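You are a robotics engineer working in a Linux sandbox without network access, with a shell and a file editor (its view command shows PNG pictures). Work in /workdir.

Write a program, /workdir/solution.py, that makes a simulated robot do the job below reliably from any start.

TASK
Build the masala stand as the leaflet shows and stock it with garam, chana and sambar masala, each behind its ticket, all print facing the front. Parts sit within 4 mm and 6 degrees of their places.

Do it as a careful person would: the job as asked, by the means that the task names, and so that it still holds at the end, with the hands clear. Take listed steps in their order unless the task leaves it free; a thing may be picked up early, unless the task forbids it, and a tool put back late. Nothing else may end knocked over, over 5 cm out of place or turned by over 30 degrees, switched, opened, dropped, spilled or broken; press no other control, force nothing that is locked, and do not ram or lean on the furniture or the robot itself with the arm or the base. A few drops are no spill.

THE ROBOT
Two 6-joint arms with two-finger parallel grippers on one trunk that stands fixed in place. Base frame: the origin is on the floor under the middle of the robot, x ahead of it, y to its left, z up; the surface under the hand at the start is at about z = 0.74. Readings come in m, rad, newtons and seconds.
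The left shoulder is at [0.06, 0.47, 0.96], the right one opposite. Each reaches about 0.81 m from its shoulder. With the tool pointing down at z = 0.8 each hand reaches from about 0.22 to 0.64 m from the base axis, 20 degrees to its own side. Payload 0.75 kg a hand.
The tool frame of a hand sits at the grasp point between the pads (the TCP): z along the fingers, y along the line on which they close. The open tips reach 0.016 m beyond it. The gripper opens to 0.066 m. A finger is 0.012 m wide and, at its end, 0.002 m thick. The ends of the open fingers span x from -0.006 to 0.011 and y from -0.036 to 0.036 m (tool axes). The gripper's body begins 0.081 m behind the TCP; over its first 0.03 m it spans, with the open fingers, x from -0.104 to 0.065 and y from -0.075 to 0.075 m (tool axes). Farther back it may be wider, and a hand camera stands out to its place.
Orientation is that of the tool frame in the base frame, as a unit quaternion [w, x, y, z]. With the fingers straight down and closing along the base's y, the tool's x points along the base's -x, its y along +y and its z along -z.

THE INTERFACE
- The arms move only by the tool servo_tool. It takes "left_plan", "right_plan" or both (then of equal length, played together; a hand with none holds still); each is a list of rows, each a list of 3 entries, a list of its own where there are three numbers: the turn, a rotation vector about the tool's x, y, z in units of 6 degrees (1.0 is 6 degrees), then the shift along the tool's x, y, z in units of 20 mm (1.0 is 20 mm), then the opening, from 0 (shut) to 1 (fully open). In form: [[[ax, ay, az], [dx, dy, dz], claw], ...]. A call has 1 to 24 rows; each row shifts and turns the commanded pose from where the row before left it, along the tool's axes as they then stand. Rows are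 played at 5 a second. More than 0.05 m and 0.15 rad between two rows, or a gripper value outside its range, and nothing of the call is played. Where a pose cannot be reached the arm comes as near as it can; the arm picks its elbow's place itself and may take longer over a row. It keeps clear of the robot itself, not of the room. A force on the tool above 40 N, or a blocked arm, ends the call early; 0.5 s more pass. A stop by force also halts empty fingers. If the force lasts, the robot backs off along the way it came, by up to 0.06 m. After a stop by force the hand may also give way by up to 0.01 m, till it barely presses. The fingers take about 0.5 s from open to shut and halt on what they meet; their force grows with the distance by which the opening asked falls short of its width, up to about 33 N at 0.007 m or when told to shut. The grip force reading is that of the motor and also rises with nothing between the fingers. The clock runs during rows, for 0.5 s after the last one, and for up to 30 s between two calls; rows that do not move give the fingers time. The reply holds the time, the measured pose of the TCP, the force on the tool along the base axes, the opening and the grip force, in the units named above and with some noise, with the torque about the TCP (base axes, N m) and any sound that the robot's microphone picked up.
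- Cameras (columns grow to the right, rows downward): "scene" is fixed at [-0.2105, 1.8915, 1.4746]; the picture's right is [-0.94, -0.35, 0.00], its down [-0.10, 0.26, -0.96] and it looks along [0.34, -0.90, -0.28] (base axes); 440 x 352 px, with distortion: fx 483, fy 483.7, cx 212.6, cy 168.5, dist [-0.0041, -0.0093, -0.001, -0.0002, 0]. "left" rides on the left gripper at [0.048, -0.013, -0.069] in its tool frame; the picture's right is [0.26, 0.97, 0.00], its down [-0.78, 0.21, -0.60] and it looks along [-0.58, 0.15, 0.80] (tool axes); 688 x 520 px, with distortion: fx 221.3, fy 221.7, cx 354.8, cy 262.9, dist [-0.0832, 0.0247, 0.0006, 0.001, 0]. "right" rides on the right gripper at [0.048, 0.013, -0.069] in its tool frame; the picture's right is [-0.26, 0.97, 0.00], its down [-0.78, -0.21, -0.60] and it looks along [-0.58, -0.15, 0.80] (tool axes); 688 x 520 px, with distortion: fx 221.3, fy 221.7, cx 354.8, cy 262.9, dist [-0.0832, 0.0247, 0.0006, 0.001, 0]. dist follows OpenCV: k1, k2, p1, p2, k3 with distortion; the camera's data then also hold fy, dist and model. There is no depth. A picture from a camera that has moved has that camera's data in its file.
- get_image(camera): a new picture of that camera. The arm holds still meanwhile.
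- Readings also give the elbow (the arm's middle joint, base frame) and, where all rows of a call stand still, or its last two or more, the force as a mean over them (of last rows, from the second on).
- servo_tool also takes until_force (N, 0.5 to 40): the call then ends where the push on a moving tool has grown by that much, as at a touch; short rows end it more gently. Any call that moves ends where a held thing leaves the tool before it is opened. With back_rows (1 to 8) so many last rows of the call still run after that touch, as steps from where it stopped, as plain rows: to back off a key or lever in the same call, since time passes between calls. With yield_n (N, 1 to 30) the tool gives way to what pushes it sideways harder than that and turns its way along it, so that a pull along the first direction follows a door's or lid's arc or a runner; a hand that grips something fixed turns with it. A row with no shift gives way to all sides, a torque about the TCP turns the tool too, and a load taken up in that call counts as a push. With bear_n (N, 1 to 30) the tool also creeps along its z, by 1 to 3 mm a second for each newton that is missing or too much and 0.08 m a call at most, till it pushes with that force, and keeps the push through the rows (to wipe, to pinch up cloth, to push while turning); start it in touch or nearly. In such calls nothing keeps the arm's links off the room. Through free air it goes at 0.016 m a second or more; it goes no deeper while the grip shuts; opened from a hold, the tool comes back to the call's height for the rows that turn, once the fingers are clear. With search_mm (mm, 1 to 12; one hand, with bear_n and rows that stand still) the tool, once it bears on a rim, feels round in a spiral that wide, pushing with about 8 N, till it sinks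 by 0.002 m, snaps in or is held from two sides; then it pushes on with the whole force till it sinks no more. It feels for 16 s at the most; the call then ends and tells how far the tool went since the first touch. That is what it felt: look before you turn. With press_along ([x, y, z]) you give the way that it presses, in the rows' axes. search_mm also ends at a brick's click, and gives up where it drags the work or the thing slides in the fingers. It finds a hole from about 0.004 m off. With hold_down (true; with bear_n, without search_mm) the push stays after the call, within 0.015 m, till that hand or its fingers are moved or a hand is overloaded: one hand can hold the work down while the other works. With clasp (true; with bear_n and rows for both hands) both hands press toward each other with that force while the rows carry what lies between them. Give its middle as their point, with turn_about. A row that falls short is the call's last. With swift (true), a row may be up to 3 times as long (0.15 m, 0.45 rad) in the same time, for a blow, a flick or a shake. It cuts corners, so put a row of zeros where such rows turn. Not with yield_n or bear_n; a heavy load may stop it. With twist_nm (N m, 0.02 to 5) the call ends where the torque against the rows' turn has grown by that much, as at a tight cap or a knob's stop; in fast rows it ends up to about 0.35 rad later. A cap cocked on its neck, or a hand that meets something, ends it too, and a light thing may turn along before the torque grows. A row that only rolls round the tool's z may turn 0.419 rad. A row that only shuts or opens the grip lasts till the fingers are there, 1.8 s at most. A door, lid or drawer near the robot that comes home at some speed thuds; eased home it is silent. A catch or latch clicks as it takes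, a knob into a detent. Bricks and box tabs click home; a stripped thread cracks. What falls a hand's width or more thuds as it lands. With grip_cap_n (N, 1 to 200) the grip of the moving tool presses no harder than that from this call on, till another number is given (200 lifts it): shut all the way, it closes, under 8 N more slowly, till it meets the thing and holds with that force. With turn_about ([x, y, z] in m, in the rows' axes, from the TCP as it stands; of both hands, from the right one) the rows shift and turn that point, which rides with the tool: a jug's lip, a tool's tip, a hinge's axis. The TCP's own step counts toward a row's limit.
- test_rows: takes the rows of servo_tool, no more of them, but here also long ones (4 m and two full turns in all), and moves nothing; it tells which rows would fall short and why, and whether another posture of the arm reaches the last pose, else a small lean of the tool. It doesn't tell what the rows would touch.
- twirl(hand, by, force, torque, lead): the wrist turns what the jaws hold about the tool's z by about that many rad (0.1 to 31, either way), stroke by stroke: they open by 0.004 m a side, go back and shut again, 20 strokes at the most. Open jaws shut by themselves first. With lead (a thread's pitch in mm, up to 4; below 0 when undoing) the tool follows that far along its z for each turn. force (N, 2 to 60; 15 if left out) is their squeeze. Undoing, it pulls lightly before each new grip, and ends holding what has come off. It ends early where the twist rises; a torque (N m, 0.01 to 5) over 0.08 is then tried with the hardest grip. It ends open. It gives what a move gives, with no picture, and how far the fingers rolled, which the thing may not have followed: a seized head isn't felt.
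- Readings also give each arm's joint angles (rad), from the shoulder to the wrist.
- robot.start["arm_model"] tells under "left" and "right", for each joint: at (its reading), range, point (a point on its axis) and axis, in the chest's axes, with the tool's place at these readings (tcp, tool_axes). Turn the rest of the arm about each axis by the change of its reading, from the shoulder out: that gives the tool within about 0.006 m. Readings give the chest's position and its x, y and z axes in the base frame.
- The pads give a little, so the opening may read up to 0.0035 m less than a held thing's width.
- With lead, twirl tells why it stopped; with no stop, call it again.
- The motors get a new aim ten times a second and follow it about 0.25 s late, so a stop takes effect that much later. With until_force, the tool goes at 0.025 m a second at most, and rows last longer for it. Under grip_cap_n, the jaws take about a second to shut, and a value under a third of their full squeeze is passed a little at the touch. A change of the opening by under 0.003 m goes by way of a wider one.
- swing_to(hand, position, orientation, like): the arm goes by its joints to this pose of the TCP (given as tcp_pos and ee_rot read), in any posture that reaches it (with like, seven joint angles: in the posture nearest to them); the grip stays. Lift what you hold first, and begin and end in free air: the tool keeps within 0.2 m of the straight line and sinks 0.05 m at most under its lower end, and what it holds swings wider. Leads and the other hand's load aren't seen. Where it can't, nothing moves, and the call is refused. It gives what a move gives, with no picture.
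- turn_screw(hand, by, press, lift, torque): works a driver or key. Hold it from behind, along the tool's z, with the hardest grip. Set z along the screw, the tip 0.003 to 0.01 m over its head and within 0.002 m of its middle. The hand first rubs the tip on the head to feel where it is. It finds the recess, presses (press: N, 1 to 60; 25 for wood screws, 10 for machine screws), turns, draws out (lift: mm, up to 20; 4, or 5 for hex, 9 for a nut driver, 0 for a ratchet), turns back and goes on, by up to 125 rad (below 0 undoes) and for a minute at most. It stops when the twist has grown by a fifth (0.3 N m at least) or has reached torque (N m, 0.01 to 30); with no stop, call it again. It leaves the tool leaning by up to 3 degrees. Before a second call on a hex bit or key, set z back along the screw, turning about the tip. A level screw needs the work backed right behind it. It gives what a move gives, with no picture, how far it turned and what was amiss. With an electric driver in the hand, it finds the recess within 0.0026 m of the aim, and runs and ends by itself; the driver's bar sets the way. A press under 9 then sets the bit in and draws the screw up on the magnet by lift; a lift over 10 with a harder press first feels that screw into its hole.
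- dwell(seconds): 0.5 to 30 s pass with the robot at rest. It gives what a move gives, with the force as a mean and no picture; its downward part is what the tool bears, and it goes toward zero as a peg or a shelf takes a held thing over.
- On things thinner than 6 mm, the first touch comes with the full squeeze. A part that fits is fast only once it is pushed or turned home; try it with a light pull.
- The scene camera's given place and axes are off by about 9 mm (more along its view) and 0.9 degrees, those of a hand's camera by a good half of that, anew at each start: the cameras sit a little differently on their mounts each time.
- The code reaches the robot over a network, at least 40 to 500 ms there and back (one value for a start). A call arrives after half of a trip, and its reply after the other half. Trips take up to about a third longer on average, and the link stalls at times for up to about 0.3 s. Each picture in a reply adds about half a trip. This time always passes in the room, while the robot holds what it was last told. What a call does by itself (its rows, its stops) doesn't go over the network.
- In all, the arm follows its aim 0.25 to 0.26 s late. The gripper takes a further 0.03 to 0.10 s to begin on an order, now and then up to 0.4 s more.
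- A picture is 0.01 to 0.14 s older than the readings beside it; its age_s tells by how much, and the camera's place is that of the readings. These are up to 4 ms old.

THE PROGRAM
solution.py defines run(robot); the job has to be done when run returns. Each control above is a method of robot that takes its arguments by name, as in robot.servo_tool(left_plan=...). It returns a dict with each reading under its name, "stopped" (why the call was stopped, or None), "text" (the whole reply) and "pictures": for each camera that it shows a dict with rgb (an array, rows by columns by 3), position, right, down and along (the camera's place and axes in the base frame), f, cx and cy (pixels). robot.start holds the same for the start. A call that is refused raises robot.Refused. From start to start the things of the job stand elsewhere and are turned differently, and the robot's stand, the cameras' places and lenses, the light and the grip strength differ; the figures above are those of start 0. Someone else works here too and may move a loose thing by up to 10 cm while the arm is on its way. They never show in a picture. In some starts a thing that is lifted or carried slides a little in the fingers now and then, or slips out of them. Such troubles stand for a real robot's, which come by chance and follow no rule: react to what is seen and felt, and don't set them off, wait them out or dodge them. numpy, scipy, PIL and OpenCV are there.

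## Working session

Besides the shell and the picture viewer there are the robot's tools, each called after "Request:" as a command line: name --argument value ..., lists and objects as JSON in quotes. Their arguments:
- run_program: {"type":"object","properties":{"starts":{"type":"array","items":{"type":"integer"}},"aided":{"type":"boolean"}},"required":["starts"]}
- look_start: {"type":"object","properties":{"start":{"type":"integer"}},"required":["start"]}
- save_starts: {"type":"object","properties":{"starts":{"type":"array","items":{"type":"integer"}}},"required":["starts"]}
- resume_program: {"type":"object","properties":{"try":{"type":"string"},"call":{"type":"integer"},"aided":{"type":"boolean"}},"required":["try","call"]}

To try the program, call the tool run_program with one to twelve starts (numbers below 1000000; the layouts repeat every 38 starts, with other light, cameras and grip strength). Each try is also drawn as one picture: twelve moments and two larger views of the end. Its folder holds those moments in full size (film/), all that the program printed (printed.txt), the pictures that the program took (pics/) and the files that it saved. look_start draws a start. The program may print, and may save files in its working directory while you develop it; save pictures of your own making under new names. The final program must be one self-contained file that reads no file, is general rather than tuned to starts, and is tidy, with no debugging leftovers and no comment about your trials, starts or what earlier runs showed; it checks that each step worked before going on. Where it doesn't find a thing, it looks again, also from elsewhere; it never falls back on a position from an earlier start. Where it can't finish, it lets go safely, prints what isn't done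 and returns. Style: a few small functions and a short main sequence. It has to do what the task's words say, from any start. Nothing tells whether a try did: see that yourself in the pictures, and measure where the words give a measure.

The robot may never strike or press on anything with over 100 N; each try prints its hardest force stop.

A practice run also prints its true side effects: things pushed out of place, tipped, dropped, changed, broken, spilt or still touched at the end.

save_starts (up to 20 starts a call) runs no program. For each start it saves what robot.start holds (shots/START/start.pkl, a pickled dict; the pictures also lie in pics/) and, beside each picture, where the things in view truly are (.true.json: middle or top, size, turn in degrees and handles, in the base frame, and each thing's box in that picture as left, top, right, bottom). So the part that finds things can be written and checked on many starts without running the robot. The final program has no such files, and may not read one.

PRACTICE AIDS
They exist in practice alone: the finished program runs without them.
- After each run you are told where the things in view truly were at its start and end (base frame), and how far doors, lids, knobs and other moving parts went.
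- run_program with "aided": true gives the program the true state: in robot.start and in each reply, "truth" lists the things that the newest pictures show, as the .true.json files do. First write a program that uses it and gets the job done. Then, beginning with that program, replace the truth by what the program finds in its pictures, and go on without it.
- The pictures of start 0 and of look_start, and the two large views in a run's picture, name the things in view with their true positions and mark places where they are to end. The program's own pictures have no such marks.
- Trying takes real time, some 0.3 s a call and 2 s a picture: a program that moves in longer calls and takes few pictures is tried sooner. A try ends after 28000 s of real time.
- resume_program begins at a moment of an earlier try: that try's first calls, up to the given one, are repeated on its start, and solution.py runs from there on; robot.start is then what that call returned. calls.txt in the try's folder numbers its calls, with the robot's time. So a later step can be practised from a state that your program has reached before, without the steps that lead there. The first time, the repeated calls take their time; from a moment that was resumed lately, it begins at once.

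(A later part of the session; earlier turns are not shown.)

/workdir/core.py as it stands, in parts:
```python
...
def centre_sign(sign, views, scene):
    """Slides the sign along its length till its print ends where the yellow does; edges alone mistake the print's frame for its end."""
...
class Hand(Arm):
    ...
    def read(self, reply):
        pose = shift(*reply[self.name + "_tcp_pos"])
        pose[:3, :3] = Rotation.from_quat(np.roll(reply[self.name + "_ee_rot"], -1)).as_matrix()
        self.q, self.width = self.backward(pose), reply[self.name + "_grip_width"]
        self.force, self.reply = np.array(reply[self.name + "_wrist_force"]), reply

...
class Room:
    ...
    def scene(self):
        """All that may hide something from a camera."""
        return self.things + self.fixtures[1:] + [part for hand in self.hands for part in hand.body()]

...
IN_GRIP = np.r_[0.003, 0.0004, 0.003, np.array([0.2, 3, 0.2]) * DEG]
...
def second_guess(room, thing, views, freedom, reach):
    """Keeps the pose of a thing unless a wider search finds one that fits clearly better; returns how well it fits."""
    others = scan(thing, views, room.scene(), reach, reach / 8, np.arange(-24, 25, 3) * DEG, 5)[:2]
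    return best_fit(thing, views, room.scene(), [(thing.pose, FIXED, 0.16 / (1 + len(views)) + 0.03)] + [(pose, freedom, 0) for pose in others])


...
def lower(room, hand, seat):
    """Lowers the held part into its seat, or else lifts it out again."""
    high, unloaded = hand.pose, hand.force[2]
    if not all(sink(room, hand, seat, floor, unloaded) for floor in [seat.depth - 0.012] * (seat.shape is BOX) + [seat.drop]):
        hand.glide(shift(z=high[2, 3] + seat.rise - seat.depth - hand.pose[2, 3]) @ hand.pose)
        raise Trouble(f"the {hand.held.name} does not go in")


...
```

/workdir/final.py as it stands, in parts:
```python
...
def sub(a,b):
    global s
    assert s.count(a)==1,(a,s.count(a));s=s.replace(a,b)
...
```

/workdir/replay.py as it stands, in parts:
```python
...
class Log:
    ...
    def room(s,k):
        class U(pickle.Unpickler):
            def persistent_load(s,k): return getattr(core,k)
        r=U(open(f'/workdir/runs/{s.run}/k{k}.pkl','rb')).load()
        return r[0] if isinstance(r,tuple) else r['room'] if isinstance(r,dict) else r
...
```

View /workdir/runs/037_start239/film.png

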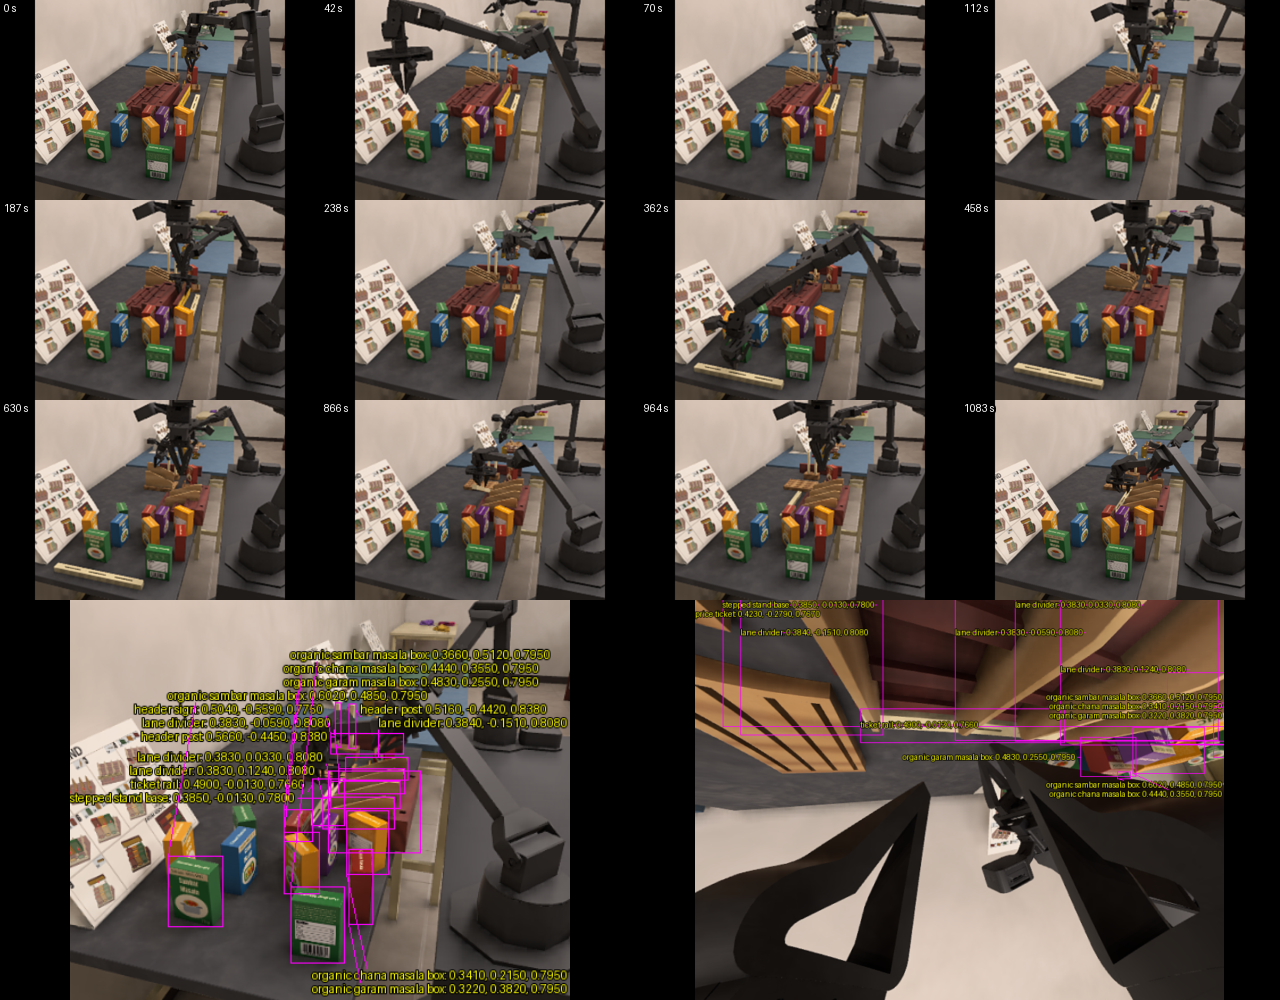

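```bash
cd /workdir; cp -r src src_037; cat final.py; python final.py; wc final_solution.py; grep -n "note\|NOTE\|pickle\|open(\|imwrite" final_solution.py | head; awk 'length>150' final_solution.py | cut -c1-200 | head -20; grep -n "#" final_solution.py | cut -c1-170
```

```text
"""src -> tidy single file (final_solution.py)"""
import glob,re,ast,collections
s=''.join(open(f).read().rstrip('\n')+'\n\n\n' for f in sorted(glob.glob('/workdir/src/[a-x]_*.py'))).rstrip('\n')+'\n'
s=re.sub(r'^ +note\(.*\n','',s,flags=re.M)
def sub(a,b):
    global s
    assert s.count(a)==1,(a,s.count(a));s=s.replace(a,b)
sub('    hits = align(room, views, dict.fromkeys(loads','    align(room, views, dict.fromkeys(loads')
sub('''        before = thing.local
        fit = second_guess(room, thing, views, IN_GRIP, 0.016)
    return hits
''','''        second_guess(room, thing, views, IN_GRIP, 0.016)
''')
sub('views, before = look_over(room, thing, thing), thing.pose','views = look_over(room, thing, thing)')
sub('score, q = vantage(other','_, q = vantage(other')
open('/workdir/final_solution.py','w').write(s)
tree=ast.parse(s)
used=collections.Counter([n.id for n in ast.walk(tree) if isinstance(n,ast.Name) and isinstance(n.ctx,ast.Load)]+[n.attr for n in ast.walk(tree) if isinstance(n,ast.Attribute) and isinstance(n.ctx,ast.Load)])
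for f in ast.walk(tree):
    if isinstance(f,(ast.FunctionDef,ast.ClassDef)) and not used[f.name] and f.name not in('run','__init__'): print('unused def',f.name)
    if isinstance(f,ast.Attribute) and isinstance(f.ctx,ast.Store) and not used[f.attr]: print('unused attr',f.attr)
    if isinstance(f,ast.FunctionDef):
        load={n.id for n in ast.walk(f) if isinstance(n,ast.Name) and isinstance(n.ctx,ast.Load)}
        un=({n.id for n in ast.walk(f) if isinstance(n,ast.Name) and isinstance(n.ctx,ast.Store)}|{a.arg for a in f.args.args})-load-{'_'}
        if un: print('unused in',f.name,un)
for n in tree.body:
    if isinstance(n,ast.Assign):
        for m in ast.walk(n.targets[0]):
            if isinstance(m,ast.Name) and not used[m.id]: print('unused global',m.id)
    if isinstance(n,(ast.Import,ast.ImportFrom)):
        for a in n.names:
            if not used[a.asname or a.name]: print('unused import',a.name)
print(s.count('\n'),'lines; note:',s.count('note('),'long:',[i+1 for i,l in enumerate(s.split('\n')) if len(l)>150])
  2219  14563 114061 final_solution.py
35:# ---------------------------------------------------------------- poses
100:# ---------------------------------------------------------------- shapes
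238:# ---------------------------------------------------------------- arms
245:# What the readings miss: joint zeros, shoulder place, flex of shoulder, elbow and wrist, camera mount.
321:# ---------------------------------------------------------------- pictures
323:# One finger, in mm from the middle of its pad: straight edges of its outline, and points around it.
331:# Ranges of hue, saturation and brightness, all against the colour of the wall; and for colours that glare washes out, theirs then.
494:# ---------------------------------------------------------------- fitting shapes to pictures
616:# ---------------------------------------------------------------- finding things
620:# For each kind: its shape, its colour, and the height at which a cut through it shows that colour from all sides.
627:# Points that are printed on a thing's front, points to compare them with, and a weighing of their colours that passes a bar where there is print.
765:# ---------------------------------------------------------------- finding a part that has fallen
901:# ---------------------------------------------------------------- moving a hand
1097:# ---------------------------------------------------------------- the room and looking at it
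1319:# ---------------------------------------------------------------- choosing grasps
1323:# Where on its broad face a part may be pinched (x and z in mm), and what speaks against that point.
1330:# Where a part that lies on a broad face may be pinched by its edges (x and z in mm), and whether across its height.
1333:# How far the fingers open beyond a part, how much of that has to be free (mm), and what speaks against so little.
1497:# ---------------------------------------------------------------- the stand, and where it can be built
1570:# Walls of the base that can be pinched: x, y and z of their tops, their thickness (mm), and the way they run.
1686:# ---------------------------------------------------------------- watching
1783:# ---------------------------------------------------------------- handling parts
1981:# ---------------------------------------------------------------- seating parts
2106:# ---------------------------------------------------------------- the jobTraceback (most recent call last):
  File "/workdir/final.py", line 9, in <module>
    sub('''        before = thing.local
    ~~~^^^^^^^^^^^^^^^^^^^^^^^^^^^^^^^^
            fit = second_guess(room, thing, views, IN_GRIP, 0.016)
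            ^^^^^^^^^^^^^^^^^^^^^^^^^^^^^^^^^^^^^^^^^^^^^^^^^^^^^^
        return hits
        ^^^^^^^^^^^
    ''','''        second_guess(room, thing, views, IN_GRIP, 0.016)
    ^^^^^^^^^^^^^^^^^^^^^^^^^^^^^^^^^^^^^^^^^^^^^^^^^^^^^^^^^^^^^^^
    ''')
    ^^^^
  File "/workdir/final.py", line 7, in sub
    assert s.count(a)==1,(a,s.count(a));s=s.replace(a,b)
           ^^^^^^^^^^^^^
AssertionError: ('        before = thing.local\n        fit = second_guess(room, thing, views, IN_GRIP, 0.016)\n    return hits\n', 0)
```

```bash
cd /workdir; sed -n 1,420p final_solution.py | grep -v '^$' | sed -n '1,60p'; sed -n 90,230p src/h_room.py
```

```text
"""Builds the masala stand and stocks it.
The hand cameras find every thing by fitting its known shape to the pictures, which also tells the arms' errors.
The base is drawn within reach. Then each part is picked, passed between the hands if need be, set into its seat and checked.
"""
import collections
import copy
import functools
import itertools
import cv2
import numpy as np
from scipy import ndimage
from scipy.spatial import ConvexHull
from scipy.spatial.distance import cdist
from scipy.spatial.transform import Rotation
MM = 0.001
DEG = np.pi / 180
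TABLE = 0.74
class Trouble(Exception):
    """A step could not be done, perhaps because a thing is not where it was thought to be."""
    def __init__(self, text, thing=None):
        super().__init__(text)
        self.thing = thing
class Stuck(Exception):
    """A step could not be done, and starting it over as things stand would not help."""
# ---------------------------------------------------------------- poses
def shift(x=0.0, y=0.0, z=0.0):
    pose = np.eye(4)
    pose[:3, 3] = x, y, z
    return pose
def turn(axis, angle):
    pose = np.eye(4)
    i, j = (axis + 1) % 3, (axis + 2) % 3
    pose[i, i] = pose[j, j] = np.cos(angle)
    pose[j, i] = np.sin(angle)
    pose[i, j] = -pose[j, i]
    return pose
def planar(x, y, yaw, z=TABLE):
    return shift(x, y, z) @ turn(2, yaw)
def yaw_of(pose):
    return np.arctan2(pose[1, 0], pose[0, 0])
def place_of(pose):
    return np.r_[pose[:2, 3], yaw_of(pose)]
def from_vector(v):
    """The pose given by a shift and a rotation vector."""
    pose = shift(*v[:3])
    pose[:3, :3] = cv2.Rodrigues(np.array(v[3:], float))[0]
    return pose
def to_vector(pose):
    return np.r_[pose[:3, 3], Rotation.from_matrix(pose[:3, :3]).as_rotvec()]
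inv = np.linalg.inv
def apply(pose, points):
    return np.asarray(points) @ pose[:3, :3].T + pose[:3, 3]
def twist_map(pose):
    """Turns a small motion in the axes of a pose into one in the room's axes."""
    rot = pose[:3, :3]
    return np.block([[rot, np.cross(pose[:3, 3], rot, axis=0)], [np.zeros((3, 3)), rot]])
def between(start, end, step=0.02, angle=0.1):
    """Poses along the straight way from start to end, without the start."""
    move = to_vector(inv(start) @ end)
    count = int(max(np.linalg.norm(move[:3]) / step, np.linalg.norm(move[3:]) / angle)) + 1
        options.append((merit(view, thing, scene) - 0.1 * np.abs(view.q - hand.q).max(), view.q))
    return max(options, key=lambda option: option[0])


def calibrate_cameras(room):
    """Sees the fingers against the wall, to learn where each camera sits and what white is to it."""
    for hand in room.hands[::-1]:
        for lift in (0, 0.06, -0.04):
            room.travel(hand, room.stance(hand, *np.add(WALL_VIEW, (0, 0, lift, 0, 200 * abs(lift)))))
            views = []
            for opening in (FULL_WIDTH, 0.02):
                hand.grip(opening)
                views.append(hand.look())
            hand.mount, fit = fit_mount(hand, views)
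            if fit > 0.6:
                break
        else:
            raise Trouble(f"the {hand.name} camera does not show the fingers")
        hand.white = np.float32(np.median(views[0].rgb[20:150].reshape(-1, 3), 0))
        hand.grip(0.002)


def views_of(room, hand, point, stray=0):
    """Pictures of a place from above, with the arm in differing postures."""
    views, around = [], room.obstacles(hand, alone=True)
    heading = np.arctan2(*(point - hand.shoulder)[1::-1]) / DEG + np.random.uniform(-stray, stray)
    for bearing, steep, roll in ((0, 10, 0), (30, 20, 60), (-30, 20, -60), (0, 45, -30), (-15, 30, 80)):
        options = itertools.product(range(steep, 66, 5), np.arange(0.26, 0.62, 0.03))
        for slope, distance in sorted(options, key=lambda option: option[1] + option[0] * 0.004):
            tool = shift(*point) @ outlook(heading + bearing * hand.side, slope, distance, roll * hand.side) @ shift(*-hand.mount[:3, 3])
            q = hand.solve(tool)
            if tool[2, 3] > 1.0 and hand.within_limits(q) and around.clear(hand.solids(q, hand.width), 0.04):
                room.travel(hand, q)
                views.append(hand.look())
                break
    return views


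def rough_base(views):
    """The middle of the broad maroon patch, and the way its sides run."""
    patch = cv2.GaussianBlur(votes(views, "maroon", 0.05), (0, 0), 2) > 0.6
    patch = cv2.morphologyEx(np.uint8(patch), cv2.MORPH_OPEN, cv2.getStructuringElement(cv2.MORPH_ELLIPSE, (25, 25)))
    if not patch.any():
        raise Trouble("the base is not to be seen")
    outline = max(cv2.findContours(patch, cv2.RETR_LIST, cv2.CHAIN_APPROX_SIMPLE)[0], key=cv2.contourArea)
    (column, row), _, angle = cv2.minAreaRect(outline)
    return planar(GRID_X[0] + row * CELL, GRID_Y[0] + column * CELL, -angle * DEG)


def calibrate_arms(room, views):
    """Finds the base, and from the way it shows in many pictures, the errors of both arms."""
    pose = rough_base(views)
    base = Thing("base", BASE, pose)
    close = [view for hand in room.hands for view in views_of(room, hand, pose[:3, 3] + (0, 0, 0.04))]
    turns = np.array([-9, -6, -3, 0, 3, 6, 9]) * DEG
    for view, quarter in itertools.product(close, range(4)):
        fit, shown = lock_on(base, view, turns + quarter * np.pi / 2)
        if fit > 0.72:
            break
    base.local = planar(*shown[:2, 3], yaw_of(shown))
    locked = []
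    for view in close:
        fit, shown = lock_on(base, view, turns)
        if fit > 0.72:
            view.slack = to_vector(inv(view.camera) @ base.pose @ inv(shown) @ view.camera)
            view.place()
            locked.append(view)
    if any(sum(view.arm is hand for view in locked) < 2 for hand in room.hands):
        raise Trouble("the base could not be measured")
    adjust(locked, {base: ON_TABLE}, radii=(3, 3, 2, 2, 1.5), arms=room.hands)
    for view in views + close:
        view.place()
    room.base, room.things = base, [base]
    return close


def overview(room, offset):
    views = []
    for hand in room.hands:
        for stance in SURVEY:
            room.travel(hand, room.stance(hand, *np.add(stance, offset)))
            views.append(hand.look())
    return views


def take_stock(room, views):
    """Lists the things that the views show; returns the kinds of which some are missing."""
    for wide, (kind, count) in itertools.product((False, True), STOCK.items()):
        if len(room.named(kind)) < count:
            discover(views, kind, room.things, count - len(room.named(kind)), wide)
    return [kind for kind, count in STOCK.items() if len(room.named(kind)) < count]


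def read_print(room, thing, views):
    """Finds which face of a thing is its front, looking from nearer if need be."""
    for _ in range(3):
        if abs(facing(thing, views, room.things)) > 1.2:
            break
        plainness = lambda view, *_: sum(abs(weight) for weight, *_ in faces(thing, [view], room.things))
        options = [(*vantage(hand, thing, room.things, room.obstacles(hand, alone=True), plainness), hand) for hand in room.hands]
        _, q, hand = max(options, key=lambda option: option[0])
        room.travel(hand, q)
        observe(room, [hand])
        views.append(hand.view)
    if facing(thing, views, room.things) < 0:
        thing.local = thing.local @ turn(2, np.pi)


def survey(room):
    """Looks over the whole table and lists what stands on it."""
    room.things = []
    for hand in room.hands:
        hand.errors = np.zeros(len(ERROR_SPREAD))
    calibrate_cameras(room)
    above = overview(room, 0)
    views = above + calibrate_arms(room, above)
    for attempt in range(4):
        if attempt == 2:
            views += overview(room, (-0.04, 0.07, 0.02, 20, 6))
        missing = take_stock(room, views)
        adjust(views, {thing: FIXED if thing.carrier else ON_TABLE for thing in room.things}, radii=(3, 3, 2, 2, 1.5), arms=room.hands)
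        if not missing:
            break
    else:
        raise Trouble("not found on the table: " + ", ".join(missing))
    room.table = find_table(above, room.things)
    room.things.append(Thing("leaflet", LEAFLET, room.table.pose @ shift(0.13, 0.395, 0)))
    for thing in room.named("sign", "ticket", *LANES):
        read_print(room, thing, views)
    for ticket, name in zip(sorted(room.named("ticket"), key=lambda thing: greenness(thing, views, room.things)), LANES):
        ticket.name = name + " ticket"
    note("surveyed", views_all=views)
```

```bash
cd /workdir; python - <<'E'
s=open('final.py').read()
old=s[s.index("sub('''        before = thing.local"):s.index("sub('views, before")]
new="""sub('''        before = thing.local
        fit = second_guess(room, thing, views, IN_GRIP, 0.016)
''','''        second_guess(room, thing, views, IN_GRIP, 0.016)
''')
sub('''            centre_sign(thing, views, room.scene())
    return hits
''','''            centre_sign(thing, views, room.scene())
''')
"""
open('final.py','w').write(s.replace(old,new))
E
python final.py; grep -n "= observe\|(observe\|return observe" src/*.py | head; python - <<'E'
import ast
t=ast.parse(open('/workdir/final_solution.py').read())
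for n in ast.walk(t):
    if isinstance(n,(ast.FunctionDef,ast.ClassDef)) and ast.get_docstring(n) and any(w in ast.get_docstring(n).lower() for w in('start ','run','trial','seen in','earlier','tuned')): print(n.name,':',ast.get_docstring(n)[:160])
E
sed -n '/^def observe/,/^def leeway/p;/^def run/,$p' final_solution.py; diff <(grep -v '^ *note(' core.py | grep -v '^$') <(grep -v '^$' final_solution.py) | head -50
```

```text
unused in lay_down {'room'}
unused in joint_errors {'self'}
unused in within_limits {'self'}
unused in stance {'self'}
2247 lines; note: 0 long: []
between : Poses along the straight way from start to end, without the start.
best_fit : Fits a thing from each trial (pose, spread, head start) with the cameras held, and keeps the best; returns its share.
steps_to : Joint readings on the even way from start to end, about so far apart at the tool.
rough_base : The middle of the broad maroon patch, and the way its sides run.
edges : Points along the outer edges, and the way that the edge runs at each.
edge_distance : For each of eight directions, how far each pixel is from an edge that runs that way, in quarter pixels.
def observe(room, hands, spreads=None, landmarks=None):
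    """Takes a picture with each hand, and fits the hands, their loads and the named things to them."""
    views = [hand.look() for hand in hands]
    loads = [hand.held for hand in hands if hand.held]
    for thing in loads:
        thing.local = squared(thing.shape, thing.local)
    align(room, views, dict.fromkeys(loads, IN_GRIP) | (spreads or {}), landmarks or landmarks_for(room, hands))
    for thing in loads:
        second_guess(room, thing, views, IN_GRIP, 0.016)
        if thing.shape is SIGN:
            centre_sign(thing, views, room.scene())


def leeway(thing):
def run(robot):
    room = Room(robot)
    try:
        persist(room, survey)
        prepare(room)
        build(room)
        persist(room, inspect)
        build(room)
    except (Stuck, robot.Refused) as reason:
        missing = [seat.name for step in room.steps for seat in step if not seat.part]
        print(f"Stopped because {reason}. Not in place: {', '.join(missing)}.")
    withdraw(room)
1411c1411
<     hits = align(room, views, dict.fromkeys(loads, IN_GRIP) | (spreads or {}), landmarks or landmarks_for(room, hands))
---
>     align(room, views, dict.fromkeys(loads, IN_GRIP) | (spreads or {}), landmarks or landmarks_for(room, hands))
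1413,1414c1413
<         before = thing.local
<         fit = second_guess(room, thing, views, IN_GRIP, 0.016)
---
>         second_guess(room, thing, views, IN_GRIP, 0.016)
1417d1415
<     return hits
1442c1440
<     views, before = look_over(room, thing, thing), thing.pose
---
>     views = look_over(room, thing, thing)
1456c1454
<     score, q = vantage(other, low, scene, around, lambda *sight: min(clearness(*sight), 2.5))
---
>     _, q = vantage(other, low, scene, around, lambda *sight: min(clearness(*sight), 2.5))
1819,1822d1816
< def note(*words, **more):
<     NOTE(*words, **more)
< def NOTE(*words, **more):
<     pass
```

```bash
cd /workdir; cp final_solution.py solution.py; OMP_NUM_THREADS=1 python - <<'E'
import dis,builtins,types
src=open('solution.py').read();code=compile(src,'solution.py','exec');g={};exec(code,g)
def walk(c):
    for i in dis.get_instructions(c):
        if i.opname=='LOAD_GLOBAL' and i.argval not in g and not hasattr(builtins,i.argval): print('undefined',c.co_name,i.argval)
    for k in c.co_consts:
        if isinstance(k,types.CodeType): walk(k)
walk(code);print('checked')
E
ls runs | sed 's/.*start//' | sort -n | uniq | tr '\n' ' '; df -h /workdir | tail -1; md5sum solution.py
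```

```text
checked
0 1 2 3 4 5 6 7 8 9 10 11 12 13 14 15 16 17 18 19 20 21 22 23 24 25 26 27 28 29 30 31 32 33 34 35 36 37 39 40 51 58 68 74 77 78 89 96 106 112 114 118 119 123 124 125 128 130 131 135 156 157 161 163 166 169 174 177 180 185 190 196 200 202 205 206 208 211 213 214 216 217 219 226 229 233 239 241 248 256 258 259 260 262 /dev/vda        252G   13G   69G  17% /
e7ab5860fbd8c41a3d45c5e31d1ebaa8  solution.py
```

Request:
run_program --starts '[268,269,273,274,285,263,265,277,291,299]' --aided false

```text
start 268: the program ran to its end; ended at 2354 s after 1202 calls; force stops 0; side effects: none; picture: runs/038_start268/film.png
truly, at the start (base frame, m): stepped stand base middle [0.561, 0.142, 0.78], turned -91.0 degrees; lane divider middle [0.627, -0.068, 0.802], turned -90.0 degrees; lane divider middle [0.627, -0.104, 0.802], turned -90.0 degrees; lane divider middle [0.627, -0.14, 0.802], turned -90.0 degrees; lane divider middle [0.626, -0.176, 0.802], turned -90.0 degrees; header post middle [0.567, -0.262, 0.838], turned -98.0 degrees; header post middle [0.617, -0.269, 0.838], turned -98.0 degrees; header sign middle [0.401, 0.133, 0.775], turned -87.0 degrees; ticket rail middle [0.329, 0.102, 0.75], turned -87.0 degrees; price ticket middle [0.442, -0.104, 0.767], turned -85.0 degrees; price ticket middle [0.482, -0.1, 0.767], turned -85.0 degrees; price ticket middle [0.402, -0.107, 0.767], turned -85.0 degrees; organic chana masala box middle [0.359, 0.356, 0.795], turned -84.0 degrees; organic garam masala box middle [0.343, 0.443, 0.795], turned 169.0 degrees; organic sambar masala box middle [0.402, 0.53, 0.795], turned -80.0 degrees; organic garam masala box middle [0.48, 0.621, 0.795], turned 161.0 degrees
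truly, at the end (base frame, m): stepped stand base middle [0.412, 0.18, 0.78], turned -96.0 degrees; lane divider middle [0.429, 0.317, 0.808], turned -96.0 degrees; lane divider middle [0.419, 0.225, 0.808], turned -96.0 degrees; lane divider middle [0.409, 0.134, 0.808], turned -96.0 degrees; lane divider middle [0.399, 0.043, 0.808], turned -96.0 degrees; header post middle [0.504, 0.055, 0.862], turned -96.0 degrees; header post middle [0.528, 0.283, 0.862], turned 84.0 degrees; header sign middle [0.515, 0.168, 0.97], turned -96.0 degrees; ticket rail middle [0.306, 0.19, 0.766], turned -96.0 degrees; price ticket middle [0.316, 0.282, 0.785], turned -96.0 degrees; price ticket middle [0.305, 0.191, 0.785], turned -96.0 degrees; price ticket middle [0.296, 0.099, 0.785], turned -96.0 degrees; organic chana masala box middle [0.418, 0.179, 0.842], turned -96.0 degrees; organic garam masala box middle [0.427, 0.271, 0.842], turned -96.0 degrees; organic sambar masala box middle [0.349, 0.093, 0.817], turned -96.0 degrees; organic garam masala box middle [0.367, 0.276, 0.817], turned -96.0 degrees

start 269: the program ran to its end; ended at 2725 s after 1146 calls; force stops 0; side effects: none; picture: runs/038_start269/film.png
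truly, at the start (base frame, m): stepped stand base middle [0.589, -0.081, 0.78], turned 167.0 degrees; lane divider middle [0.573, -0.286, 0.802], turned -89.0 degrees; lane divider middle [0.574, -0.322, 0.802], turned -89.0 degrees; lane divider middle [0.574, -0.358, 0.802], turned -89.0 degrees; lane divider middle [0.575, -0.394, 0.802], turned -89.0 degrees; header post middle [0.476, -0.475, 0.838], turned -101.0 degrees; header post middle [0.525, -0.484, 0.838], turned -101.0 degrees; header sign middle [0.341, -0.033, 0.775], turned -88.0 degrees; ticket rail middle [0.271, -0.09, 0.75], turned -90.0 degrees; price ticket middle [0.339, -0.379, 0.767], turned -58.0 degrees; price ticket middle [0.373, -0.357, 0.767], turned -58.0 degrees; price ticket middle [0.305, -0.4, 0.767], turned -58.0 degrees; organic chana masala box middle [0.483, 0.436, 0.795], turned 27.0 degrees; organic garam masala box middle [0.348, 0.426, 0.795], turned 129.0 degrees; organic sambar masala box middle [0.358, 0.306, 0.795], turned -81.0 degrees; organic garam masala box middle [0.458, 0.169, 0.795], turned -100.0 degrees
truly, at the end (base frame, m): stepped stand base middle [0.399, -0.11, 0.78], turned -178.0 degrees; lane divider middle [0.261, -0.118, 0.808], turned -177.0 degrees; lane divider middle [0.353, -0.114, 0.808], turned -177.0 degrees; lane divider middle [0.445, -0.11, 0.808], turned -177.0 degrees; lane divider middle [0.537, -0.106, 0.808], turned -177.0 degrees; header post middle [0.289, -0.221, 0.862], turned -177.0 degrees; header post middle [0.519, -0.211, 0.862], turned -88.0 degrees; header sign middle [0.403, -0.215, 0.97], turned -178.0 degrees; ticket rail middle [0.394, -0.005, 0.766], turned 2.0 degrees; price ticket middle [0.485, -0.001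, 0.785], turned -177.0 degrees; price ticket middle [0.393, -0.005, 0.785], turned -178.0 degrees; price ticket middle [0.302, -0.008, 0.785], turned -178.0 degrees; organic chana masala box middle [0.396, -0.058, 0.817], turned -178.0 degrees; organic garam masala box middle [0.49, -0.11, 0.842], turned -178.0 degrees; organic sambar masala box middle [0.306, -0.061, 0.817], turned -178.0 degrees; organic garam masala box middle [0.488, -0.053, 0.817], turned -177.0 degrees

start 273: the program ran to its end; ended at 2032 s after 1007 calls; force stops 0; side effects: none; picture: runs/038_start273/film.png
truly, at the start (base frame, m): stepped stand base middle [0.573, 0.022, 0.78], turned 13.0 degrees; lane divider middle [0.523, -0.176, 0.802], turned -90.0 degrees; lane divider middle [0.523, -0.212, 0.802], turned -90.0 degrees; lane divider middle [0.523, -0.248, 0.802], turned -90.0 degrees; lane divider middle [0.523, -0.284, 0.802], turned -90.0 degrees; header post middle [0.589, -0.398, 0.838], turned -90.0 degrees; header post middle [0.639, -0.399, 0.838], turned -90.0 degrees; header sign middle [0.339, 0.025, 0.775], turned -81.0 degrees; ticket rail middle [0.271, 0.017, 0.75], turned -91.0 degrees; price ticket middle [0.328, -0.259, 0.767], turned -88.0 degrees; price ticket middle [0.368, -0.257, 0.767], turned -88.0 degrees; price ticket middle [0.288, -0.26, 0.767], turned -88.0 degrees; organic chana masala box middle [0.305, 0.334, 0.795], turned 112.0 degrees; organic garam masala box middle [0.302, 0.473, 0.795], turned -102.0 degrees; organic sambar masala box middle [0.443, 0.468, 0.795], turned -122.0 degrees; organic garam masala box middle [0.438, 0.328, 0.795], turned -90.0 degrees
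truly, at the end (base frame, m): stepped stand base middle [0.403, 0.065, 0.78], turned -9.0 degrees; lane divider middle [0.54, 0.045, 0.808], turned -9.0 degrees; lane divider middle [0.449, 0.06, 0.808], turned -9.0 degrees; lane divider middle [0.267, 0.088, 0.808], turned -9.0 degrees; lane divider middle [0.358, 0.074, 0.808], turned -9.0 degrees; header post middle [0.533, 0.151, 0.862], turned -9.0 degrees; header post middle [0.306, 0.187, 0.862], turned -9.0 degrees; header sign middle [0.42, 0.17, 0.97], turned -9.0 degrees; ticket rail middle [0.387, -0.039, 0.766], turned -9.0 degrees; price ticket middle [0.296, -0.024, 0.785], turned -9.0 degrees; price ticket middle [0.387, -0.038, 0.785], turned -9.0 degrees; price ticket middle [0.478, -0.053, 0.785], turned -9.0 degrees; organic chana masala box middle [0.395, 0.012, 0.817], turned -9.0 degrees; organic garam masala box middle [0.304, 0.026, 0.817], turned -9.0 degrees; organic sambar masala box middle [0.487, -0.003, 0.817], turned -9.0 degrees; organic garam masala box middle [0.313, 0.084, 0.842], turned -9.0 degrees

start 274: the program ran to its end; ended at 1983 s after 1043 calls; force stops 0; side effects: none; picture: runs/038_start274/film.png
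truly, at the start (base frame, m): stepped stand base middle [0.613, 0.024, 0.78], turned -12.0 degrees; lane divider middle [0.554, -0.184, 0.802], turned -86.0 degrees; lane divider middle [0.556, -0.22, 0.802], turned -86.0 degrees; lane divider middle [0.559, -0.256, 0.802], turned -86.0 degrees; lane divider middle [0.561, -0.292, 0.802], turned -86.0 degrees; header post middle [0.566, -0.386, 0.838], turned -112.0 degrees; header post middle [0.613, -0.404, 0.838], turned -112.0 degrees; header sign middle [0.361, 0.038, 0.775], turned -100.0 degrees; ticket rail middle [0.285, 0.062, 0.75], turned -92.0 degrees; price ticket middle [0.369, -0.257, 0.767], turned -104.0 degrees; price ticket middle [0.408, -0.266, 0.767], turned -104.0 degrees; price ticket middle [0.33, -0.247, 0.767], turned -104.0 degrees; organic chana masala box middle [0.291, 0.366, 0.795], turned 74.0 degrees; organic garam masala box middle [0.443, 0.29, 0.795], turned -103.0 degrees; organic sambar masala box middle [0.542, 0.52, 0.795], turned -127.0 degrees; organic garam masala box middle [0.432, 0.43, 0.795], turned 175.0 degrees
truly, at the end (base frame, m): stepped stand base middle [0.398, 0.09, 0.78], turned 0.0 degrees; lane divider middle [0.536, 0.093, 0.808], turned 0.0 degrees; lane divider middle [0.445, 0.093, 0.808], turned 0.0 degrees; lane divider middle [0.353, 0.092, 0.808], turned 0.0 degrees; lane divider middle [0.261, 0.092, 0.808], turned 0.0 degrees; header post middle [0.513, 0.196, 0.862], turned -90.0 degrees; header post middle [0.283, 0.195, 0.862], turned -90.0 degrees; header sign middle [0.397, 0.196, 0.97], turned 0.0 degrees; ticket rail middle [0.398, -0.016, 0.766], turned -180.0 degrees; price ticket middle [0.305, -0.015, 0.785], turned 0.0 degrees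; price ticket middle [0.397, -0.016, 0.785], turned 1.0 degrees; price ticket middle [0.489, -0.016, 0.785], turned 0.0 degrees; organic chana masala box middle [0.398, 0.092, 0.842], turned 0.0 degrees; organic garam masala box middle [0.307, 0.036, 0.817], turned 0.0 degrees; organic sambar masala box middle [0.491, 0.096, 0.842], turned 0.0 degrees; organic garam masala box middle [0.307, 0.095, 0.842], turned 0.0 degrees

start 285: the program ran to its end; ended at 2287 s after 1072 calls; force stops 0; side effects: none; picture: runs/038_start285/film.png
truly, at the start (base frame, m): stepped stand base middle [0.518, 0.095, 0.78], turned -91.0 degrees; lane divider middle [0.604, -0.125, 0.802], turned -97.0 degrees; lane divider middle [0.599, -0.161, 0.802], turned -97.0 degrees; lane divider middle [0.595, -0.197, 0.802], turned -97.0 degrees; lane divider middle [0.59, -0.232, 0.802], turned -97.0 degrees; header post middle [0.513, -0.31, 0.838], turned -90.0 degrees; header post middle [0.563, -0.31, 0.838], turned -90.0 degrees; header sign middle [0.349, 0.099, 0.775], turned -93.0 degrees; ticket rail middle [0.288, 0.078, 0.75], turned -90.0 degrees; price ticket middle [0.367, -0.208, 0.767], turned -69.0 degrees; price ticket middle [0.404, -0.194, 0.767], turned -69.0 degrees; price ticket middle [0.33, -0.222, 0.767], turned -69.0 degrees; organic chana masala box middle [0.299, 0.319, 0.795], turned 51.0 degrees; organic garam masala box middle [0.581, 0.567, 0.795], turned -145.0 degrees; organic sambar masala box middle [0.358, 0.468, 0.795], turned -137.0 degrees; organic garam masala box middle [0.454, 0.42, 0.795], turned 68.0 degrees
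truly, at the end (base frame, m): stepped stand base middle [0.366, 0.084, 0.78], turned -92.0 degrees; lane divider middle [0.374, 0.222, 0.808], turned -92.0 degrees; lane divider middle [0.363, -0.054, 0.808], turned -92.0 degrees; lane divider middle [0.366, 0.038, 0.808], turned -93.0 degrees; lane divider middle [0.369, 0.13, 0.808], turned -92.0 degrees; header post middle [0.513, -0.31, 0.838], turned -90.0 degrees; header post middle [0.563, -0.31, 0.838], turned -90.0 degrees; header sign middle [0.602, 0.202, 0.775], turned -90.0 degrees; ticket rail middle [0.26, 0.089, 0.766], turned -92.0 degrees; price ticket middle [0.264, 0.182, 0.785], turned -92.0 degrees; price ticket middle [0.26, 0.09, 0.785], turned -92.0 degrees; price ticket middle [0.257, -0.003, 0.791], turned -92.0 degrees; organic chana masala box middle [0.313, 0.088, 0.817], turned -93.0 degrees; organic garam masala box middle [0.552, 0.585, 0.759], turned -157.0 degrees; organic sambar masala box middle [0.368, -0.007, 0.842], turned -92.0 degrees; organic garam masala box middle [0.315, 0.181, 0.817], turned -92.0 degrees
Stopped because no way is found to bring the garam. Not in place: garam, post, post, sign.

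start 263: the program ran to its end; ended at 2224 s after 1098 calls; force stops 0; side effects: none; picture: runs/038_start263/film.png
truly, at the start (base frame, m): stepped stand base middle [0.566, 0.155, 0.78], turned -86.0 degrees; lane divider middle [0.543, -0.08, 0.802], turned -99.0 degrees; lane divider middle [0.537, -0.115, 0.802], turned -99.0 degrees; lane divider middle [0.532, -0.151, 0.802], turned -99.0 degrees; lane divider middle [0.527, -0.187, 0.802], turned -99.0 degrees; header post middle [0.618, -0.296, 0.838], turned -64.0 degrees; header post middle [0.663, -0.274, 0.838], turned -64.0 degrees; header sign middle [0.372, 0.127, 0.775], turned -96.0 degrees; ticket rail middle [0.285, 0.128, 0.75], turned -90.0 degrees; price ticket middle [0.315, -0.141, 0.767], turned -84.0 degrees; price ticket middle [0.355, -0.137, 0.767], turned -84.0 degrees; price ticket middle [0.275, -0.145, 0.767], turned -84.0 degrees; organic chana masala box middle [0.307, 0.43, 0.795], turned -101.0 degrees; organic garam masala box middle [0.435, 0.655, 0.795], turned 36.0 degrees; organic sambar masala box middle [0.4, 0.508, 0.795], turned -81.0 degrees; organic garam masala box middle [0.557, 0.618, 0.795], turned -111.0 degrees
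truly, at the end (base frame, m): stepped stand base middle [0.365, 0.167, 0.78], turned -91.0 degrees; lane divider middle [0.37, 0.304, 0.808], turned -91.0 degrees; lane divider middle [0.368, 0.212, 0.808], turned -91.0 degrees; lane divider middle [0.367, 0.12, 0.808], turned -91.0 degrees; lane divider middle [0.365, 0.029, 0.808], turned -91.0 degrees; header post middle [0.473, 0.28, 0.862], turned -1.0 degrees; header post middle [0.468, 0.05, 0.862], turned -1.0 degrees; header sign middle [0.47, 0.163, 0.97], turned -91.0 degrees; ticket rail middle [0.26, 0.169, 0.766], turned -91.0 degrees; price ticket middle [0.261, 0.261, 0.785], turned -91.0 degrees; price ticket middle [0.26, 0.169, 0.785], turned -92.0 degrees; price ticket middle [0.257, 0.078, 0.785], turned -91.0 degrees; organic chana masala box middle [0.311, 0.168, 0.817], turned -91.0 degrees; organic garam masala box middle [0.313, 0.259, 0.817], turned -91.0 degrees; organic sambar masala box middle [0.31, 0.075, 0.817], turned -91.0 degrees; organic garam masala box middle [0.37, 0.259, 0.842], turned -91.0 degrees

start 265: the program ran to its end; ended at 2617 s after 1450 calls; force stops 0; side effects: none; picture: runs/038_start265/film.png
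truly, at the start (base frame, m): stepped stand base middle [0.527, 0.049, 0.78], turned -85.0 degrees; lane divider middle [0.553, -0.168, 0.802], turned -93.0 degrees; lane divider middle [0.55, -0.204, 0.802], turned -93.0 degrees; lane divider middle [0.548, -0.24, 0.802], turned -93.0 degrees; lane divider middle [0.546, -0.276, 0.802], turned -93.0 degrees; header post middle [0.65, -0.351, 0.838], turned -99.0 degrees; header post middle [0.699, -0.359, 0.838], turned -99.0 degrees; header sign middle [0.349, 0.044, 0.775], turned -89.0 degrees; ticket rail middle [0.289, 0.073, 0.75], turned -91.0 degrees; price ticket middle [0.333, -0.204, 0.767], turned -122.0 degrees; price ticket middle [0.367, -0.225, 0.767], turned -122.0 degrees; price ticket middle [0.299, -0.182, 0.767], turned -122.0 degrees; organic chana masala box middle [0.271, 0.294, 0.795], turned -110.0 degrees; organic garam masala box middle [0.319, 0.409, 0.795], turned -97.0 degrees; organic sambar masala box middle [0.433, 0.402, 0.795], turned -83.0 degrees; organic garam masala box middle [0.467, 0.282, 0.795], turned -165.0 degrees
truly, at the end (base frame, m): stepped stand base middle [0.366, 0.056, 0.78], turned -88.0 degrees; lane divider middle [0.367, 0.103, 0.808], turned -88.0 degrees; lane divider middle [0.364, 0.194, 0.808], turned -89.0 degrees; lane divider middle [0.372, -0.081, 0.808], turned -88.0 degrees; lane divider middle [0.37, 0.01, 0.808], turned -88.0 degrees; header post middle [0.474, -0.056, 0.862], turned -88.0 degrees; header post middle [0.468, 0.174, 0.862], turned 92.0 degrees; header sign middle [0.471, 0.059, 0.97], turned -88.0 degrees; ticket rail middle [0.26, 0.054, 0.766], turned -88.0 degrees; price ticket middle [0.258, 0.147, 0.785], turned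 -89.0 degrees; price ticket middle [0.26, 0.054, 0.785], turned -89.0 degrees; price ticket middle [0.263, -0.037, 0.785], turned -88.0 degrees; organic chana masala box middle [0.37, 0.056, 0.842], turned -89.0 degrees; organic garam masala box middle [0.367, 0.148, 0.842], turned -89.0 degrees; organic sambar masala box middle [0.315, -0.035, 0.817], turned -88.0 degrees; organic garam masala box middle [0.309, 0.147, 0.817], turned -88.0 degrees

start 277: the program ran to its end; ended at 2997 s after 1284 calls; force stops 0; side effects: none; picture: runs/038_start277/film.png
truly, at the start (base frame, m): stepped stand base middle [0.565, -0.009, 0.78], turned 85.0 degrees; lane divider middle [0.571, -0.215, 0.802], turned -91.0 degrees; lane divider middle [0.57, -0.251, 0.802], turned -91.0 degrees; lane divider middle [0.57, -0.287, 0.802], turned -91.0 degrees; lane divider middle [0.569, -0.323, 0.802], turned -91.0 degrees; header post middle [0.566, -0.445, 0.838], turned -93.0 degrees; header sign middle [0.394, -0.052, 0.775], turned -92.0 degrees; ticket rail middle [0.326, -0.016, 0.75], turned -90.0 degrees; price ticket middle [0.383, -0.284, 0.767], turned -82.0 degrees; price ticket middle [0.423, -0.279, 0.767], turned -82.0 degrees; price ticket middle [0.343, -0.29, 0.767], turned -82.0 degrees; organic chana masala box middle [0.341, 0.215, 0.795], turned -32.0 degrees; organic garam masala box middle [0.322, 0.382, 0.795], turned 102.0 degrees; organic sambar masala box middle [0.602, 0.485, 0.795], turned 177.0 degrees; organic garam masala box middle [0.483, 0.255, 0.795], turned -89.0 degrees; organic chana masala box middle [0.444, 0.355, 0.795], turned 133.0 degrees
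truly, at the end (base frame, m): stepped stand base middle [0.376, -0.02, 0.78], turned 86.0 degrees; lane divider middle [0.367, -0.158, 0.807], turned 86.0 degrees; lane divider middle [0.383, 0.118, 0.809], turned 86.0 degrees; lane divider middle [0.372, -0.066, 0.808], turned 86.0 degrees; lane divider middle [0.377, 0.025, 0.808], turned 86.0 degrees; header post middle [0.516, -0.442, 0.838], turned -93.0 degrees; header post middle [0.566, -0.445, 0.838], turned -93.0 degrees; header sign middle [0.503, -0.557, 0.775], turned 1.0 degrees; ticket rail middle [0.657, -0.375, 0.75], turned 0.0 degrees; price ticket middle [0.383, -0.284, 0.767], turned -82.0 degrees; price ticket middle [0.423, -0.279, 0.767], turned -82.0 degrees; price ticket middle [0.343, -0.29, 0.767], turned -82.0 degrees; organic chana masala box middle [0.341, 0.215, 0.795], turned -32.0 degrees; organic garam masala box middle [0.322, 0.382, 0.795], turned 102.0 degrees; organic sambar masala box middle [0.602, 0.485, 0.795], turned 177.0 degrees; organic garam masala box middle [0.484, 0.261, 0.795], turned -85.0 degrees
Stopped because the rail does not go in. Not in place: rail, garam ticket, chana ticket, sambar ticket, garam, chana, sambar, garam, chana, sambar, garam, chana, sambar, post, post, sign.

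start 291: the program ran to its end; ended at 2856 s after 1332 calls; force stops 0; side effects: none; picture: runs/038_start291/film.png
truly, at the start (base frame, m): stepped stand base middle [0.631, -0.108, 0.78], turned -180.0 degrees; lane divider middle [0.654, -0.284, 0.802], turned -86.0 degrees; lane divider middle [0.656, -0.32, 0.802], turned -86.0 degrees; lane divider middle [0.659, -0.356, 0.802], turned -86.0 degrees; lane divider middle [0.662, -0.392, 0.802], turned -86.0 degrees; header post middle [0.455, -0.46, 0.838], turned -116.0 degrees; header post middle [0.5, -0.482, 0.838], turned -116.0 degrees; header sign middle [0.411, -0.047, 0.775], turned -101.0 degrees; ticket rail middle [0.319, -0.03, 0.75], turned 85.0 degrees; price ticket middle [0.428, -0.339, 0.767], turned -98.0 degrees; price ticket middle [0.467, -0.344, 0.767], turned -98.0 degrees; price ticket middle [0.388, -0.333, 0.767], turned -98.0 degrees; organic chana masala box middle [0.367, 0.218, 0.795], turned -87.0 degrees; organic garam masala box middle [0.502, 0.093, 0.795], turned 77.0 degrees; organic sambar masala box middle [0.662, 0.413, 0.795], turned 162.0 degrees; organic garam masala box middle [0.432, 0.314, 0.795], turned 82.0 degrees
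truly, at the end (base frame, m): stepped stand base middle [0.426, -0.119, 0.78], turned -175.0 degrees; lane divider middle [0.288, -0.133, 0.808], turned -175.0 degrees; lane divider middle [0.38, -0.125, 0.808], turned -175.0 degrees; lane divider middle [0.471, -0.116, 0.808], turned -175.0 degrees; lane divider middle [0.563, -0.108, 0.808], turned -175.0 degrees; header post middle [0.549, -0.213, 0.862], turned -175.0 degrees; header post middle [0.32, -0.233, 0.862], turned -175.0 degrees; header sign middle [0.434, -0.222, 0.97], turned -175.0 degrees; ticket rail middle [0.417, -0.013, 0.766], turned 5.0 degrees; price ticket middle [0.509, -0.005, 0.785], turned -175.0 degrees; price ticket middle [0.418, -0.013, 0.785], turned -175.0 degrees; price ticket middle [0.325, -0.021, 0.785], turned -175.0 degrees; organic chana masala box middle [0.425, -0.124, 0.842], turned -176.0 degrees; organic garam masala box middle [0.519, -0.172, 0.867], turned -175.0 degrees; organic sambar masala box middle [0.332, -0.131, 0.842], turned -175.0 degrees; organic garam masala box middle [0.515, -0.117, 0.842], turned -175.0 degrees

start 299: the program ran to its end; ended at 1937 s after 1006 calls; force stops 0; side effects: none; picture: runs/038_start299/film.png
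truly, at the start (base frame, m): stepped stand base middle [0.535, -0.006, 0.78], turned -92.0 degrees; lane divider middle [0.515, -0.225, 0.802], turned -90.0 degrees; lane divider middle [0.515, -0.261, 0.802], turned -90.0 degrees; lane divider middle [0.515, -0.297, 0.802], turned -90.0 degrees; lane divider middle [0.515, -0.333, 0.802], turned -90.0 degrees; header post middle [0.524, -0.411, 0.838], turned -115.0 degrees; header post middle [0.569, -0.432, 0.838], turned -115.0 degrees; header sign middle [0.372, -0.035, 0.775], turned -88.0 degrees; ticket rail middle [0.324, -0.002, 0.75], turned -90.0 degrees; price ticket middle [0.314, -0.251, 0.767], turned -89.0 degrees; price ticket middle [0.354, -0.25, 0.767], turned -89.0 degrees; price ticket middle [0.274, -0.251, 0.767], turned -89.0 degrees; organic chana masala box middle [0.303, 0.323, 0.795], turned -110.0 degrees; organic garam masala box middle [0.356, 0.459, 0.795], turned -166.0 degrees; organic sambar masala box middle [0.386, 0.364, 0.795], turned -81.0 degrees; organic garam masala box middle [0.471, 0.265, 0.795], turned 73.0 degrees
truly, at the end (base frame, m): stepped stand base middle [0.401, 0.029, 0.78], turned -76.0 degrees; lane divider middle [0.39, 0.074, 0.808], turned -76.0 degrees; lane divider middle [0.414, -0.014, 0.808], turned -76.0 degrees; lane divider middle [0.437, -0.104, 0.808], turned -76.0 degrees; lane divider middle [0.369, 0.163, 0.808], turned -76.0 degrees; header post middle [0.531, -0.056, 0.862], turned -166.0 degrees; header post middle [0.474, 0.167, 0.862], turned -76.0 degrees; header sign middle [0.502, 0.055, 0.97], turned -76.0 degrees; ticket rail middle [0.297, 0.004, 0.766], turned -76.0 degrees; price ticket middle [0.275, 0.094, 0.785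], turned -76.0 degrees; price ticket middle [0.297, 0.003, 0.785], turned -76.0 degrees; price ticket middle [0.321, -0.085, 0.785], turned -76.0 degrees; organic chana masala box middle [0.349, 0.016, 0.817], turned -76.0 degrees; organic garam masala box middle [0.383, 0.119, 0.842], turned -76.0 degrees; organic sambar masala box middle [0.428, -0.058, 0.842], turned -75.0 degrees; organic garam masala box middle [0.325, 0.106, 0.817], turned -75.0 degrees
```

```bash
cd /workdir; ls runs/038_start277 runs/038_start277/film; ls runs/038_start277/pics | wc -l; ls runs/038_start277/pics | sort -n | head -8; head -5 runs/038_start277/calls.txt; cat runs/038_start277/pics/$(ls runs/038_start277/pics | sort -n | grep json | sed -n 40p); for s in 268 269 273 274 285 263 265 277 291 299; do echo $s $(wc -c < runs/038_start$s/printed.txt); done
```

```text
runs/038_start277:
calls.txt
film
film.png
pics
printed.txt
solution.py

runs/038_start277/film:
00_0s.png
01_47s.png
02_134s.png
03_273s.png
04_442s.png
05_686s.png
06_1055s.png
07_1299s.png
08_1605s.png
09_1976s.png
10_2695s.png
11_2997s.png
898
000_left.json
000_left.png
000_right.json
000_right.png
000_scene.json
000_scene.png
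005_right.json
005_right.png
1 5.5 s servo_tool
2 7.7 s servo_tool
3 9.2 s servo_tool
4 9.4 s get_image
5 11.4 s servo_tool
{"position": [0.5502, -0.0087, 0.9645], "right": [0.9355, -0.3077, -0.1732], "down": [-0.3186, -0.9471, -0.0383], "along": [-0.1523, 0.091, -0.9841], "f": 221.3, "cx": 354.8, "cy": 262.9, "fy": 221.7, "dist": [-0.0832, 0.0247, 0.0006, 0.001, 0], "model": "radial", "age_s": 0.04}268 0
269 0
273 0
274 0
285 91
263 0
265 0
277 188
291 0
299 0
```

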